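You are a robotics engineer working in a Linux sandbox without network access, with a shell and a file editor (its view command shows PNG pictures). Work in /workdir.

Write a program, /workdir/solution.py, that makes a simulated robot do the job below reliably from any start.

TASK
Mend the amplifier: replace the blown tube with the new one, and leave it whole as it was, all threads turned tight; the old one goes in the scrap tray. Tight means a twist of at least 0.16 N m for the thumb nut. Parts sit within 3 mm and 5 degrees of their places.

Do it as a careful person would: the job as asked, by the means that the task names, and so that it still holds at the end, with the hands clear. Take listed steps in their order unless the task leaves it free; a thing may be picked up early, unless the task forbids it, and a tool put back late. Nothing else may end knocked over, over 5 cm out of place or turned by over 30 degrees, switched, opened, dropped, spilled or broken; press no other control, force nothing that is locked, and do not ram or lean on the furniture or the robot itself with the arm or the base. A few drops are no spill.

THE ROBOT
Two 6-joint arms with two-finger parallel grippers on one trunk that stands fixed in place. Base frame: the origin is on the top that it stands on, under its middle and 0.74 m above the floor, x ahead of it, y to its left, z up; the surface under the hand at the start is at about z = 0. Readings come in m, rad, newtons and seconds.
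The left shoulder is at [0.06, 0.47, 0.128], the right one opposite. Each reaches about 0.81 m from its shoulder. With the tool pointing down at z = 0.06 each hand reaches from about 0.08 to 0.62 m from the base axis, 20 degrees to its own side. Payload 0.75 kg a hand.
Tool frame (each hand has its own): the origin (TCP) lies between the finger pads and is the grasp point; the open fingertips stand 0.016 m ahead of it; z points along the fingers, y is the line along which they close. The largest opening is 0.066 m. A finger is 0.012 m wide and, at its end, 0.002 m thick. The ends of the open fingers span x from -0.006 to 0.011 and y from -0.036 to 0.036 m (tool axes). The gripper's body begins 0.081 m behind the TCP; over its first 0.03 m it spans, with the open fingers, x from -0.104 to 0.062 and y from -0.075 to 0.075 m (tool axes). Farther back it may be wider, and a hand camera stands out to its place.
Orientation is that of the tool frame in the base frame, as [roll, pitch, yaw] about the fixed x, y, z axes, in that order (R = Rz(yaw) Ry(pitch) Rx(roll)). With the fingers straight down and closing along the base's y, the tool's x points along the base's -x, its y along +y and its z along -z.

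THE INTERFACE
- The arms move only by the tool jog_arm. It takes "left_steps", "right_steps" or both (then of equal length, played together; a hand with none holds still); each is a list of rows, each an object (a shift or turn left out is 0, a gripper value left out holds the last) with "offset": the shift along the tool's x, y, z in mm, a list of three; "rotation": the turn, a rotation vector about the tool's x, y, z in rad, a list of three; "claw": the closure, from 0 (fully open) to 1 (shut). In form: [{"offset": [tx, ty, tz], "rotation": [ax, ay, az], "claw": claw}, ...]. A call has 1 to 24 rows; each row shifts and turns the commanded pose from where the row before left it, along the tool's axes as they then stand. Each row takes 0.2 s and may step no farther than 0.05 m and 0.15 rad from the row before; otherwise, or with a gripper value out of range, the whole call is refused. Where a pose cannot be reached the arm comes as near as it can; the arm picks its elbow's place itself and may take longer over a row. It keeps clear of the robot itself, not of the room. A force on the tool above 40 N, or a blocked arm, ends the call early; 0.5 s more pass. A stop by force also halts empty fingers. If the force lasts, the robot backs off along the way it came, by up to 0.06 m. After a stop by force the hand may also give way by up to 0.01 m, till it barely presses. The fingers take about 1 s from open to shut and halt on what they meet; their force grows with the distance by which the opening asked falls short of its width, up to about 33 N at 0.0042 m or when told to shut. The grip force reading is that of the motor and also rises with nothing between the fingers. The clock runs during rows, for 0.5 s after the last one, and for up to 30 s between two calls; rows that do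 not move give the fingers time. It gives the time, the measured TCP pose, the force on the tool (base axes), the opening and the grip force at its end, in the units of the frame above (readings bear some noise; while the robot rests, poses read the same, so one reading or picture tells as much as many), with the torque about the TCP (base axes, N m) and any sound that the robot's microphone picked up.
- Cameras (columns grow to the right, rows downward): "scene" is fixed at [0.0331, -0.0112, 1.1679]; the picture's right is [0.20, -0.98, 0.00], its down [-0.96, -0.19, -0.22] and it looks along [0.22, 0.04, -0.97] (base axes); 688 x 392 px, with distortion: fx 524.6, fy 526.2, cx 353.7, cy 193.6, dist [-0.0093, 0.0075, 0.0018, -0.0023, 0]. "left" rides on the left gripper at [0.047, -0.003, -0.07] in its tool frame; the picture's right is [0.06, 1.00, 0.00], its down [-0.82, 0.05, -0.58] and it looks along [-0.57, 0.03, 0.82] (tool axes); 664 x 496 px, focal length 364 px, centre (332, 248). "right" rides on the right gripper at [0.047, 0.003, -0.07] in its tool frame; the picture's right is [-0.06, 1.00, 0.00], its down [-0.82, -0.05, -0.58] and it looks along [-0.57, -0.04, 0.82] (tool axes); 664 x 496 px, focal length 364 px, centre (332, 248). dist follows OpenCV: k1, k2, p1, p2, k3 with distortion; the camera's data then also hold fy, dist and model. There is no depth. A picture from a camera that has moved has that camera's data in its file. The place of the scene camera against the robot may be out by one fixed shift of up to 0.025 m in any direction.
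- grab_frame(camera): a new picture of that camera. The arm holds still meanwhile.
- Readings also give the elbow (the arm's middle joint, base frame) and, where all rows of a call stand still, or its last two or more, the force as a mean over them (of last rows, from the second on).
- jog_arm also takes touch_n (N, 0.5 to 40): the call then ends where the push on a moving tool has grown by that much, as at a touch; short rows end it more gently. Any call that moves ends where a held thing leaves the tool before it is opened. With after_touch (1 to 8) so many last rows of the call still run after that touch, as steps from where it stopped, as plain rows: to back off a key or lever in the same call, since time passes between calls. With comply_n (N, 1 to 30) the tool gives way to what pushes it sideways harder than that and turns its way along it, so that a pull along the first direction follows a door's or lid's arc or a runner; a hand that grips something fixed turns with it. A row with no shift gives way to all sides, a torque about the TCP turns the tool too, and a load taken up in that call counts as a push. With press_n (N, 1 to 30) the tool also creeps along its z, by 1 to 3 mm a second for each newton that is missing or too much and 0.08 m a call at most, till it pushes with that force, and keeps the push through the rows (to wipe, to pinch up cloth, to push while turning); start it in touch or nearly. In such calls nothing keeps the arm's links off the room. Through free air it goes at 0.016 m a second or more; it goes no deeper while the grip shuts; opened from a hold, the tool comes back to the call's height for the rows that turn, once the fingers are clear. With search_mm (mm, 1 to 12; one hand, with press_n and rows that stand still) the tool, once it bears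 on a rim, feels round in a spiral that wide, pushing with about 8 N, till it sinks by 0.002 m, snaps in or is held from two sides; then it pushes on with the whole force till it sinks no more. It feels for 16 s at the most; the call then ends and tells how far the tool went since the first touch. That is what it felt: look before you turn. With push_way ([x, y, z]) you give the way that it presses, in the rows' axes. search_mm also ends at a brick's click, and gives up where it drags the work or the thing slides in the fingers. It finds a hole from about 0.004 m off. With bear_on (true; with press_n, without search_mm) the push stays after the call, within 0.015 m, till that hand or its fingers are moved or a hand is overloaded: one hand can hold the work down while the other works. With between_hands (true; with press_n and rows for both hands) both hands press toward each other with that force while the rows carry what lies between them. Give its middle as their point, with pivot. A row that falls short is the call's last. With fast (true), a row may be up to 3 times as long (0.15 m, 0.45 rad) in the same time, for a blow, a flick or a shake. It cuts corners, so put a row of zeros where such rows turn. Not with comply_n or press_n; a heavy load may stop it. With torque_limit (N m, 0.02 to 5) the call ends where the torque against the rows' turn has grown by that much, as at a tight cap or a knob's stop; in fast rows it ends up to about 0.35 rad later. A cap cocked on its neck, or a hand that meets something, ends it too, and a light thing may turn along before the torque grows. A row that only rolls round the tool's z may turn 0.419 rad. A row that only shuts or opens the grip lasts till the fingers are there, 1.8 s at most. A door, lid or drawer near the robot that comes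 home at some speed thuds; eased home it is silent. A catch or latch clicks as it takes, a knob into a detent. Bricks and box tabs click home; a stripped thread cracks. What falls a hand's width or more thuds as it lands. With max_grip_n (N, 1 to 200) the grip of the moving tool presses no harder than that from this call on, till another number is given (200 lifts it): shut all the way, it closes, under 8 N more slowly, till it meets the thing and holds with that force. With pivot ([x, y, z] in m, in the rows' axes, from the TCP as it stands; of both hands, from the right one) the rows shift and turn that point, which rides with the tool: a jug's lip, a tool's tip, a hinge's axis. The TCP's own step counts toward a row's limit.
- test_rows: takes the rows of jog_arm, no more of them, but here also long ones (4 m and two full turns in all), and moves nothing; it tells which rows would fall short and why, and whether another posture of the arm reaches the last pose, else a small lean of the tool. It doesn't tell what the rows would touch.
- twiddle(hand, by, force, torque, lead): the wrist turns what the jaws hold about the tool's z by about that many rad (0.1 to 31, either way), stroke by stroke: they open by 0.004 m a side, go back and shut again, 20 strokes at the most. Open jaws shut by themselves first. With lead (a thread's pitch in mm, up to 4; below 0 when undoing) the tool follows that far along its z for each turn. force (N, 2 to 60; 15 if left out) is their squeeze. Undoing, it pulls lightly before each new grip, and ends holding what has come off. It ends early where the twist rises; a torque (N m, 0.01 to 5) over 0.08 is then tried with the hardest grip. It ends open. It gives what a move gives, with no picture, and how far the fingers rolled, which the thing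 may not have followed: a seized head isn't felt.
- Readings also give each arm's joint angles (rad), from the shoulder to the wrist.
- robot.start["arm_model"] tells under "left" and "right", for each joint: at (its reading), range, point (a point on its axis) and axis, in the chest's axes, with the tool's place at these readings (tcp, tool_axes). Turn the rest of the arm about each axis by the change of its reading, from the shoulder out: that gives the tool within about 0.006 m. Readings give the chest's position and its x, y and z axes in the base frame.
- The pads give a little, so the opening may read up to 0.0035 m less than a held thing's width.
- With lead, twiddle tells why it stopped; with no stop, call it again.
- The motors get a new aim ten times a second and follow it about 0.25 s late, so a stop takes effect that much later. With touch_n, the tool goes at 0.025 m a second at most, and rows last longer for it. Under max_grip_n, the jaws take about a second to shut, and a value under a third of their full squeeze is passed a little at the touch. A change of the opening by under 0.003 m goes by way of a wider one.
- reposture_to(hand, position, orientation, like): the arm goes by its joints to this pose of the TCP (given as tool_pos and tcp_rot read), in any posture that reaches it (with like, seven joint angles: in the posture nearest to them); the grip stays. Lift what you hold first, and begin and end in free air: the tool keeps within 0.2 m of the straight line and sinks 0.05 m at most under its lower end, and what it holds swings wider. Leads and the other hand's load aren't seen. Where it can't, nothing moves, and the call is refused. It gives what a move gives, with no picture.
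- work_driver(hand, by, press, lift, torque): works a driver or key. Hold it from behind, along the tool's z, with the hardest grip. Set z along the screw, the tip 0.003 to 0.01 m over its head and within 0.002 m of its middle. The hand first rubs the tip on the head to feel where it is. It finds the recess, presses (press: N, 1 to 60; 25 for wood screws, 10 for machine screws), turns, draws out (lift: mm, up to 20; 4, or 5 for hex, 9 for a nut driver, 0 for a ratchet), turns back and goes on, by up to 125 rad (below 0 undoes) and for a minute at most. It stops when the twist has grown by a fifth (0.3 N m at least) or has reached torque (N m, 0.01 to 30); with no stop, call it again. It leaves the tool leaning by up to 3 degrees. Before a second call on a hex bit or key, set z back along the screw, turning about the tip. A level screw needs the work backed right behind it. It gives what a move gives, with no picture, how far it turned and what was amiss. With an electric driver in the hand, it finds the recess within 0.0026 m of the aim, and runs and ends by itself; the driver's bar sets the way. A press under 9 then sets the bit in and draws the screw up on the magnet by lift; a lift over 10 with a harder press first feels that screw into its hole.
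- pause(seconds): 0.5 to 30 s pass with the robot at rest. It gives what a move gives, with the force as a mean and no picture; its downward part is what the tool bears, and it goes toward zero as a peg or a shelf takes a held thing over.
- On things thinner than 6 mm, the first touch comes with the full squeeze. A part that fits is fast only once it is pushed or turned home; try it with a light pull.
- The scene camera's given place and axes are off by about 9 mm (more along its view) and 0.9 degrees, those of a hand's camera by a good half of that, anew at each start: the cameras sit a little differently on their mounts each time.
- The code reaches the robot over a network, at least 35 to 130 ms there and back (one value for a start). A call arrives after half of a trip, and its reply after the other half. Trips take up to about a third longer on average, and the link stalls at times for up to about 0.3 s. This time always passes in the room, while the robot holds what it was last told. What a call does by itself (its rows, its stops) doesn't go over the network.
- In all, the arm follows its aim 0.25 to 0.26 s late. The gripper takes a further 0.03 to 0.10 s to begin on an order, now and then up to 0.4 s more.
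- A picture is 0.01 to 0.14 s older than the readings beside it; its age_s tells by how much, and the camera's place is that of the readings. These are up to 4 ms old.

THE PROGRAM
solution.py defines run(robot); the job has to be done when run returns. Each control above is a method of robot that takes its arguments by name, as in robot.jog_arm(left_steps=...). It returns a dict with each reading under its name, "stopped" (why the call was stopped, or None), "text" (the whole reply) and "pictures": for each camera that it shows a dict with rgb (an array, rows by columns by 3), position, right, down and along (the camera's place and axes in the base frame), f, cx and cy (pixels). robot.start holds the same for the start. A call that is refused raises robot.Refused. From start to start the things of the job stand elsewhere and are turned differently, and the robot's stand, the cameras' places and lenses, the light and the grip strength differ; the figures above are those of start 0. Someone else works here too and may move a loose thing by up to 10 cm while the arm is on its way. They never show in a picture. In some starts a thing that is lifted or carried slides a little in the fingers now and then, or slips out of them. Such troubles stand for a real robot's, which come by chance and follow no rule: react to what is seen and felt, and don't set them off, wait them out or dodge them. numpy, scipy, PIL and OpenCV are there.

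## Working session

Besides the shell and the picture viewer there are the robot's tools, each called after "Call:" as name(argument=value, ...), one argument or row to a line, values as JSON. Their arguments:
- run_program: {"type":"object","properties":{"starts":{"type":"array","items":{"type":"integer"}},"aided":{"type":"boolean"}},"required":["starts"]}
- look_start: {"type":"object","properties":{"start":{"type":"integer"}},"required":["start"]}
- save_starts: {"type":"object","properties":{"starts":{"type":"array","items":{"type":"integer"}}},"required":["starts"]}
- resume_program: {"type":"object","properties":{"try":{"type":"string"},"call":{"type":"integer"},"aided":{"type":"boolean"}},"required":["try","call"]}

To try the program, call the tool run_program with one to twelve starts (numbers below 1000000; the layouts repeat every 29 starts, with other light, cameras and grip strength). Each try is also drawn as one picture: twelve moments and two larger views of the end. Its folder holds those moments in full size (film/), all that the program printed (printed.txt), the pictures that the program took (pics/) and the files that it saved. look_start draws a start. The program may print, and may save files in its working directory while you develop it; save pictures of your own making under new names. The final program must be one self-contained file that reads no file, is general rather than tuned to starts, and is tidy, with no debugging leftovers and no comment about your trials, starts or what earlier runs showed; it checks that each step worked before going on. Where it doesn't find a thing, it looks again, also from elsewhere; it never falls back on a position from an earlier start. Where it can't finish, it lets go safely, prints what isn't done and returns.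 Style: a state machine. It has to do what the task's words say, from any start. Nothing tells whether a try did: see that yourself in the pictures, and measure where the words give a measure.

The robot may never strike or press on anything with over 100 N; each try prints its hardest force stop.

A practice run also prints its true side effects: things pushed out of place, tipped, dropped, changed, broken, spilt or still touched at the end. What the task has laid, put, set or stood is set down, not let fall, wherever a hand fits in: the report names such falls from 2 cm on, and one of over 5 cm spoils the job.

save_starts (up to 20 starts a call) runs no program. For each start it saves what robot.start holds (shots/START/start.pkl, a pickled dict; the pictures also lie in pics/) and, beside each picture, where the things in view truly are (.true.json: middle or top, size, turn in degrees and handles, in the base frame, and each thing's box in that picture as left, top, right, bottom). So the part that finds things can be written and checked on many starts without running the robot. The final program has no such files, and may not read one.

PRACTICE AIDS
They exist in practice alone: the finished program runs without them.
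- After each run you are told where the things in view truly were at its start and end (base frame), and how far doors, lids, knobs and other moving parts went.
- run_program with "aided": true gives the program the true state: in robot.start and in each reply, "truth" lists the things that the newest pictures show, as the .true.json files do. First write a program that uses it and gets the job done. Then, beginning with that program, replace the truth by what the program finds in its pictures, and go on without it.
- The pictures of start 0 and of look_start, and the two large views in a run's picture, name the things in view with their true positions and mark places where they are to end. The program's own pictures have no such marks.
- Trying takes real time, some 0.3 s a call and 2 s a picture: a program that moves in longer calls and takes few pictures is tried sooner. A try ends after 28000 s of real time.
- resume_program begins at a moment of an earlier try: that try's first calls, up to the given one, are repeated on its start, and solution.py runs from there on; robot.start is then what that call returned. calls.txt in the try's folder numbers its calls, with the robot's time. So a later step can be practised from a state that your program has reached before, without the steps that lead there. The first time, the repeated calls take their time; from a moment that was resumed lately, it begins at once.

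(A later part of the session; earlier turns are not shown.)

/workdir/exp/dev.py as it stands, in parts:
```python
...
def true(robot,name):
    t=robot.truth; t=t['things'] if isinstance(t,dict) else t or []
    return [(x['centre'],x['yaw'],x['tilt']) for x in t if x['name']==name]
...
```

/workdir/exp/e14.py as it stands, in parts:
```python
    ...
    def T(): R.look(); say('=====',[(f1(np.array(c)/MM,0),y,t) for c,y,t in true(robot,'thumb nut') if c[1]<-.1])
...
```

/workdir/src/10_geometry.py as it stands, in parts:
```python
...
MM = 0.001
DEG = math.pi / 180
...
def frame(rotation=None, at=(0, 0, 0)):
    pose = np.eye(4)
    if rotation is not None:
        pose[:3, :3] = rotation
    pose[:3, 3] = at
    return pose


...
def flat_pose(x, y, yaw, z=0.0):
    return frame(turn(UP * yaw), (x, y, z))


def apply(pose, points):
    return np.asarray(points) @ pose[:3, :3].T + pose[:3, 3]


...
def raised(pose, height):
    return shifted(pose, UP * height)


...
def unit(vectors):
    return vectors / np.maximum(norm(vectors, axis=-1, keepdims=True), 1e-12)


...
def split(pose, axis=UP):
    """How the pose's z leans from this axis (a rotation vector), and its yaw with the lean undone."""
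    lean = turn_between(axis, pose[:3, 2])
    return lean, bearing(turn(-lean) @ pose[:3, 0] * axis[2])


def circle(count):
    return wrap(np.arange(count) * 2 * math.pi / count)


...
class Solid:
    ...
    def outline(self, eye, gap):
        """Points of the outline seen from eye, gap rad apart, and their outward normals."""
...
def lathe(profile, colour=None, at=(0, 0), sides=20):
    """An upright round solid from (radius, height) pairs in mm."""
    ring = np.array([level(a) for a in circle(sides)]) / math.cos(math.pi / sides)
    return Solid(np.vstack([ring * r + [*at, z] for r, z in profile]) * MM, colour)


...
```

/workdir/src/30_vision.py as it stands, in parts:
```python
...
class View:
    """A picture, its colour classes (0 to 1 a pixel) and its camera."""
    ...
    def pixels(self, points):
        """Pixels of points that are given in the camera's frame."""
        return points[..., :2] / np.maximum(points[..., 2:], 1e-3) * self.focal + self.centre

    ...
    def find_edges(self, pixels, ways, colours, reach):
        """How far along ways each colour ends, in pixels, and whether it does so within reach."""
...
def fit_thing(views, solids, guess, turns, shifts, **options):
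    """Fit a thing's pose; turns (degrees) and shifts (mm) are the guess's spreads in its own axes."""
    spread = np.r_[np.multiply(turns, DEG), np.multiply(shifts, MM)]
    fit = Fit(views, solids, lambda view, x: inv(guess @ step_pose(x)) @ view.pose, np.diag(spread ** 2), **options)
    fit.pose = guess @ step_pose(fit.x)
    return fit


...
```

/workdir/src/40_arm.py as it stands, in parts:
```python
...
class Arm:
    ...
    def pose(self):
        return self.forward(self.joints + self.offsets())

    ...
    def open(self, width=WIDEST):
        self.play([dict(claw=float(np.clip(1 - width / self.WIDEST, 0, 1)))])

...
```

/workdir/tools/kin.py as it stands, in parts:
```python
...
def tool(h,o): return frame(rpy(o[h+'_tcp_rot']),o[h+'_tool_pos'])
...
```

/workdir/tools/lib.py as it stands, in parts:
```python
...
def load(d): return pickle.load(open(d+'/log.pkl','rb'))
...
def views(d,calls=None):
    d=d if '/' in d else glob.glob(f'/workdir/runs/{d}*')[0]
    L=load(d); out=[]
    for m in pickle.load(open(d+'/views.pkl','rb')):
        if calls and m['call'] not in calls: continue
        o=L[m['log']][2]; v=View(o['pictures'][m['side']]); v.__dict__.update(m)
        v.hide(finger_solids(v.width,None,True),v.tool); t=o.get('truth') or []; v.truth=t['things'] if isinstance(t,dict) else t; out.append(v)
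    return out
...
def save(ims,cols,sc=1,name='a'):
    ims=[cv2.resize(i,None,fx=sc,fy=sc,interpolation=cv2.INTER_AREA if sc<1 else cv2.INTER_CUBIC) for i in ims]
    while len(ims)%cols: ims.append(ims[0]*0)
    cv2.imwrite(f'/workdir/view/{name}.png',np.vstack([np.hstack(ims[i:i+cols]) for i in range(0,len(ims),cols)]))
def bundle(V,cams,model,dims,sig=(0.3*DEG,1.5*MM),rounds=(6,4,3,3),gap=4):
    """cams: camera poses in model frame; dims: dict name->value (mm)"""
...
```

View /workdir/view/a.png

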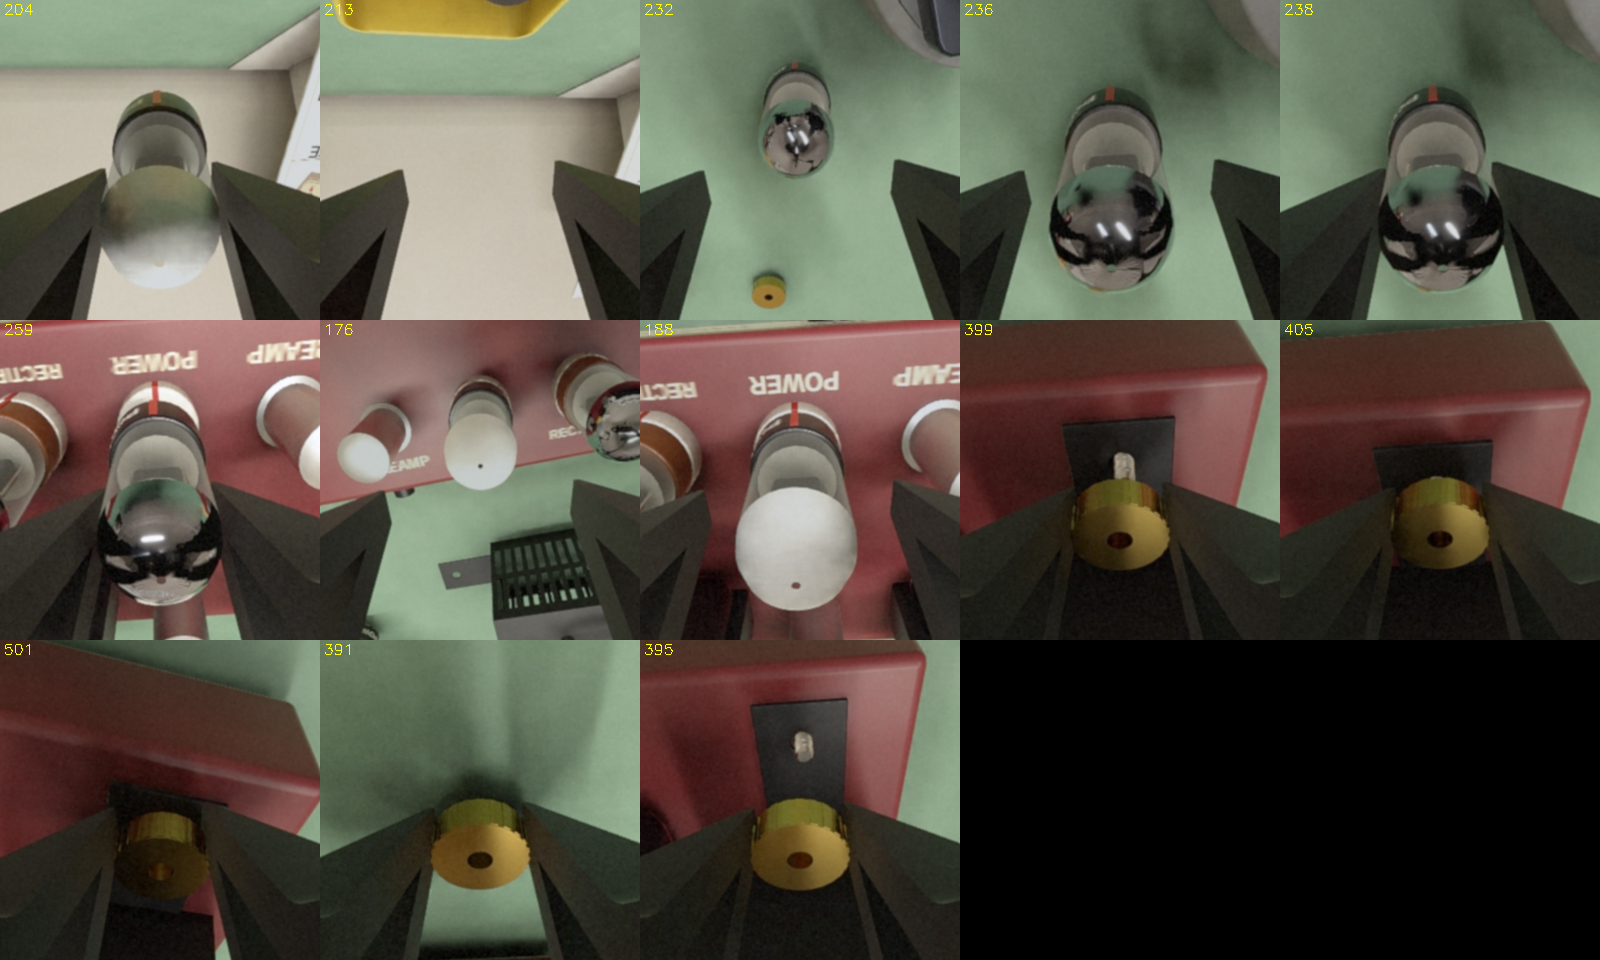

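```bash
cd /workdir && cat >> tools/lib.py <<'E'
def crop(v,c,M,mid,r,n=300):
    u=v.pixels(apply(inv(c),mid)); k=n/2/(r*v.focal/norm(apply(inv(c),mid)))
    im=cv2.warpAffine((255*(v.image[...,::-1].clip(0,255)/255)**0.7).astype(np.uint8),np.array([[k,0,n/2-u[0]*k],[0,k,n/2-u[1]*k]]),(n,n),flags=cv2.INTER_CUBIC)
    P,N,C=v.outline(c,M,gap=3)
    if len(P):
        px=v.pixels(apply(inv(c),P)); off,ok=v.find_edges(px,unit((N@c[:3,:3])[:,:2]),C,3)
        for q,g in zip(px,ok&(abs(off)<1.5)): cv2.circle(im,tuple(np.round((q-u)*k+n/2).astype(int)),1,(255,255,0) if g else (255,0,255),-1)
    return im
E
cat > tools/t17.py <<'E'
exec(open('/workdir/tools/lib.py').read())
def tube(br,b0,b1,dr,d1,gr,gl,g0,gt): return [TUBE[0],lathe([(br,b0),(br,b1)],'black'),lathe([(dr,b1),(dr-2,d1)],'grey'),lathe([(6,d1),(6,gl)],None,sides=6),lathe([(gr,gl)]+dome(gr,g0,gt),'grey')]
def dome(r,z0,top,n=5): return [(r*math.cos(a),z0+(top-z0)*math.sin(a)) for a in np.linspace(0,1.35,n)]
D=dict(br=15.5,b0=11,b1=30,dr=14.1,d1=36,gr=13.6,gl=66,g0=72,gt=86); TU=tube(**D)
P=pickle.load(open('view/scene_poses.pkl','rb')); V=[];C=[]
for s in (1,3,5,6,10,12,22,23,24,25,26):
    d=pickle.load(open(f'shots/{s}/start.pkl','rb')); T={t['name']:t for t in json.load(open(f'shots/{s}/pics/000_scene.true.json'))['things']}
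    v=View(d['pictures']['scene']); v.pose=P[s]
    f=fit_thing([v],TU,flat_pose(*T['new tube']['centre'][:2],0),(.1,.1,.01),(6,6,1)); print(s,'%.2f'%f.score,f.count,end=' | ')
    V.append(v); C.append(inv(f.pose)@v.pose)
for v in views('017',(226,228,230,232,236,238)):
    f=fit_thing([v],TU,flat_pose(.099,.04,0),(.1,.1,.01),(4,4,1)); print(v.call,'%.2f'%f.score,f.count,(f.pose[:3,3]/MM),end=' | '); V.append(v); C.append(inv(f.pose)@v.pose)
for v in views('013',(168,170,172,174,176,178,180,182,188))+views('017',(270,272)): V.append(v); C.append(inv(v.amp@TUBE_SEAT)@v.pose)
print()
M,C=bundle(V,C,tube,D,sig=(0.1*DEG,.7*MM),gap=2)
ims=[crop(v,c,M,(0,0,.05),.045) for v,c in zip(V,C)]; ims=[ims[i] for i in (6,7,9,12,14,15,21,25,26,27)]
def nut(r,z0,z1): return [lathe([(r,z0),(r,z1)],'brass')]
V=[];C=[]
for v in views('018',(388,391,395))+views('019',(399,409,444))+views('012')[:3]:
    for g in (v.tool@frame(None,(0,0,.011)),):
        f=fit_thing([v],nut(12.4,6.5,15),flat_pose(*g[:2,3],0,g[2,3]-.011),(3,3,.01),(3,3,3)); print(v.call,'%.2f'%f.score,f.count,end=' | ')
        if f.score>.6: V.append(v); C.append(inv(f.pose)@v.pose)
M,C=bundle(V,C,lambda z0:nut(12.4,z0,15),dict(z0=6),sig=(2*DEG,3*MM),gap=2)
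ims+=[crop(v,c,M,(0,0,.01),.018) for v,c in zip(V,C)][:5]
save(ims,5)
E
python3 tools/t17.py
```

```text
1 0.86 36 | 3 0.84 32 | 5 0.68 30 | 6 0.67 33 | 10 0.68 36 | 12 0.84 37 | 22 0.72 38 | 23 0.68 43 | 24 0.63 32 | 25 0.85 44 | 26 0.80 45 | 226 0.63 22 [99.1 38.2 -0.1] | 228 0.57 21 [101.4  38.4   0. ] | 230 0.61 49 [100.8  37.5   0.5] | 232 0.61 44 [99.3 37.  -0.4] | 236 0.59 63 [101.   37.4  -0.9] | 238 0.53 43 [99.8 38.5 -0.2] | 
br=15.82(0.06) b0=12.24(0.50) b1=30.24(0.44) dr=15.65(0.05) d1=33.88(2.06) gr=14.47(0.06) gl=69.69(0.51) g0=70.22(0.40) gt=87.92(0.29) | n 4382 med 0.58
391 1.00 26 | 395 1.00 26 | 399 0.96 26 | 409 1.00 26 | 444 0.88 23 | 67 1.00 30 | 69 1.00 30 | 74 1.00 30 | z0=6.56(0.36) | n 689 med 0.17
```

View /workdir/view/a.png

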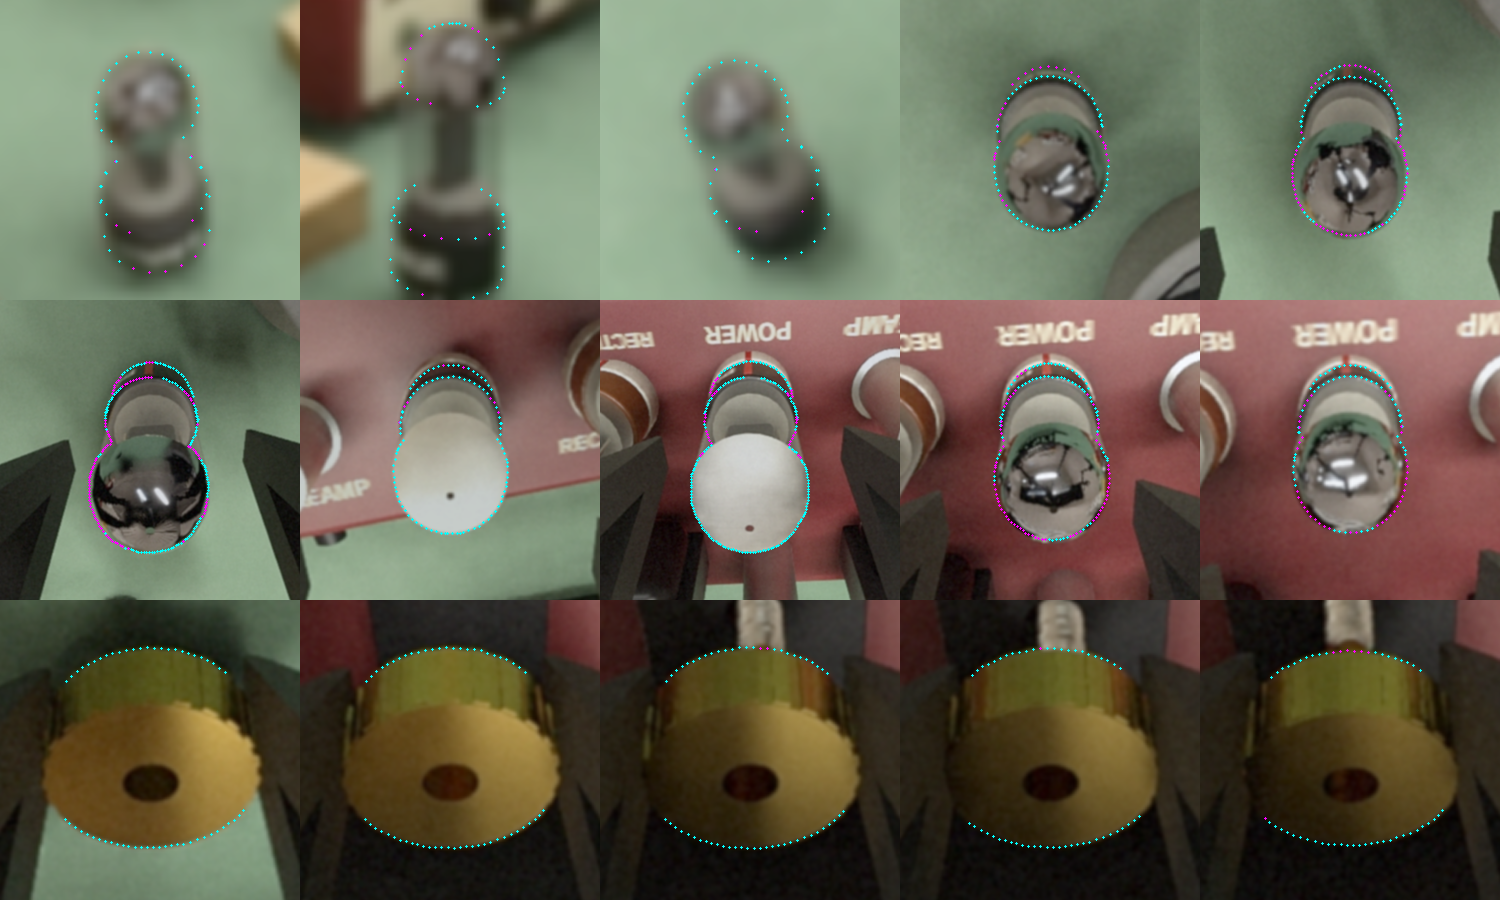

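```bash
cd /workdir && cat > tools/t17.py <<'E'
exec(open('/workdir/tools/lib.py').read())
def dome(r,z0,top,n=5): return [(r*math.cos(a),z0+(top-z0)*math.sin(a)) for a in np.linspace(0,1.35,n)]
def tube(gr,gl,g0,gt): return [TUBE[0],lathe([(15.8,12),(15.8,30)],'black'),lathe([(15.65,30),(13,34)],'grey'),lathe([(6,34),(6,gl)],None,sides=6),lathe([(gr,gl)]+dome(gr,g0,gt),'grey')]
D=dict(gr=13.6,gl=68,g0=71,gt=86); TU=tube(**D); V=[];C=[]
for v in views('017',(226,228,230,232,236,238)):
    f=fit_thing([v],TU,flat_pose(.099,.04,0),(.1,.1,.01),(4,4,1)); print(v.call,'%.2f'%f.score,f.count,(f.pose[:3,3]/MM),end=' | '); V.append(v); C.append(inv(f.pose)@v.pose)
for v in views('017',(270,272)): V.append(v); C.append(inv(v.amp@TUBE_SEAT)@v.pose)
M,C=bundle(V,C,tube,D,sig=(0.1*DEG,.7*MM),gap=2)
def nut(r,z0,h): return [lathe([(r,z0),(r,15)],'brass'),lathe([(h,15),(h,15.05)],'black',sides=12)]
V=[];C=[]
for v in views('018',(388,391,395))+views('012')[:8]+views('009')[:12]:
    g=v.tool@frame(None,(0,0,.011)) if v.tool[2,3]<.09 or v.call==395 else raised(v.amp@NUT_SEATS['right'],.011)
    f=fit_thing([v],nut(12.4,6.5,2.9),flat_pose(*g[:2,3],0,g[2,3]-.011),(3,3,.01),(3,3,3)); print(v.call,'%.2f'%f.score,f.count,split(f.pose)[0][:2]/DEG,(inv(v.amp)@f.pose)[:3,3]/MM)
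    if f.score>.6: V.append(v); C.append(inv(frame(None,f.pose[:3,3]))@v.pose)
M,C=bundle(V,C,lambda z0,h:nut(12.4,z0,h),dict(z0=6.5,h=2.9),sig=(.6*DEG,3*MM),gap=2)
E
python3 tools/t17.py
```

```text
226 0.61 17 [100.4  37.7  -0.1] | 228 0.59 20 [101.2  38.3   0. ] | 230 0.59 44 [100.7  37.7   0.5] | 232 0.60 44 [99.1 36.7 -0.3] | 236 0.59 61 [101.1  37.5  -0.7] | 238 0.54 39 [100.1  39.2  -0.6] | gr=13.69(0.07) gl=68.13(0.80) g0=69.76(0.49) gt=88.25(0.27) | n 1896 med 0.85
391 0.88 35 [ 0.1 -0.2] [  -7.  -215.4    0.8]
395 0.93 37 [ 0.8 -0.5] [   1.2 -126.9  101.6]
67 0.24 9 [-0.4 -0.3] [  -0.8 -127.6   57.7]
69 0.91 40 [ 1.7 -4.1] [  -5.3 -215.5   23.6]
74 0.91 40 [ 1.2 -4.4] [  -4.4 -215.7    3. ]
78 0.14 9 [-1.  -0.5] [  -8.8 -214.6   47.9]
81 0.00 0 [-0. -0.] [  -0.3 -125.8   59.8]
83 0.00 0 [0. 0.] [   0. -126.   60.]
86 0.00 0 [0. 0.] [   0. -126.   60.]
89 0.14 5 [ 0.2 -0.6] [  -2.2 -126.8   61.3]
2 0.67 24 [-0.1 -0. ] [   0.1 -126.2   60.1]
4 0.80 12 [ 0.1 -0.2] [  -0.5 -127.1   60.3]
6 0.74 23 [-0.3  0.2] [  -0.4 -126.5   59.8]
9 0.85 22 [-0.   0.1] [  -0.1 -126.2   60.6]
11 0.88 51 [ 0.4 -0.4] [   0.1 -126.1   59.8]
17 0.75 45 [0.9 0. ] [   0.7 -125.8   60.6]
41 0.89 39 [0.6 0.7] [   0.6 -126.1   63.1]
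44 0.85 40 [0.4 0.6] [   0.9 -126.7   63.8]
47 0.86 37 [0.7 0.6] [   0.7 -126.1   64.2]
50 0.87 41 [0.8 0.9] [   0.8 -126.4   64.5]
53 0.84 37 [0.6 0.6] [   1.4 -126.1   65.6]
56 0.91 40 [0.8 0.7] [   1.  -126.2   66. ]
z0=5.90(0.11) h=3.20(0.03) | n 1930 med 0.20
```

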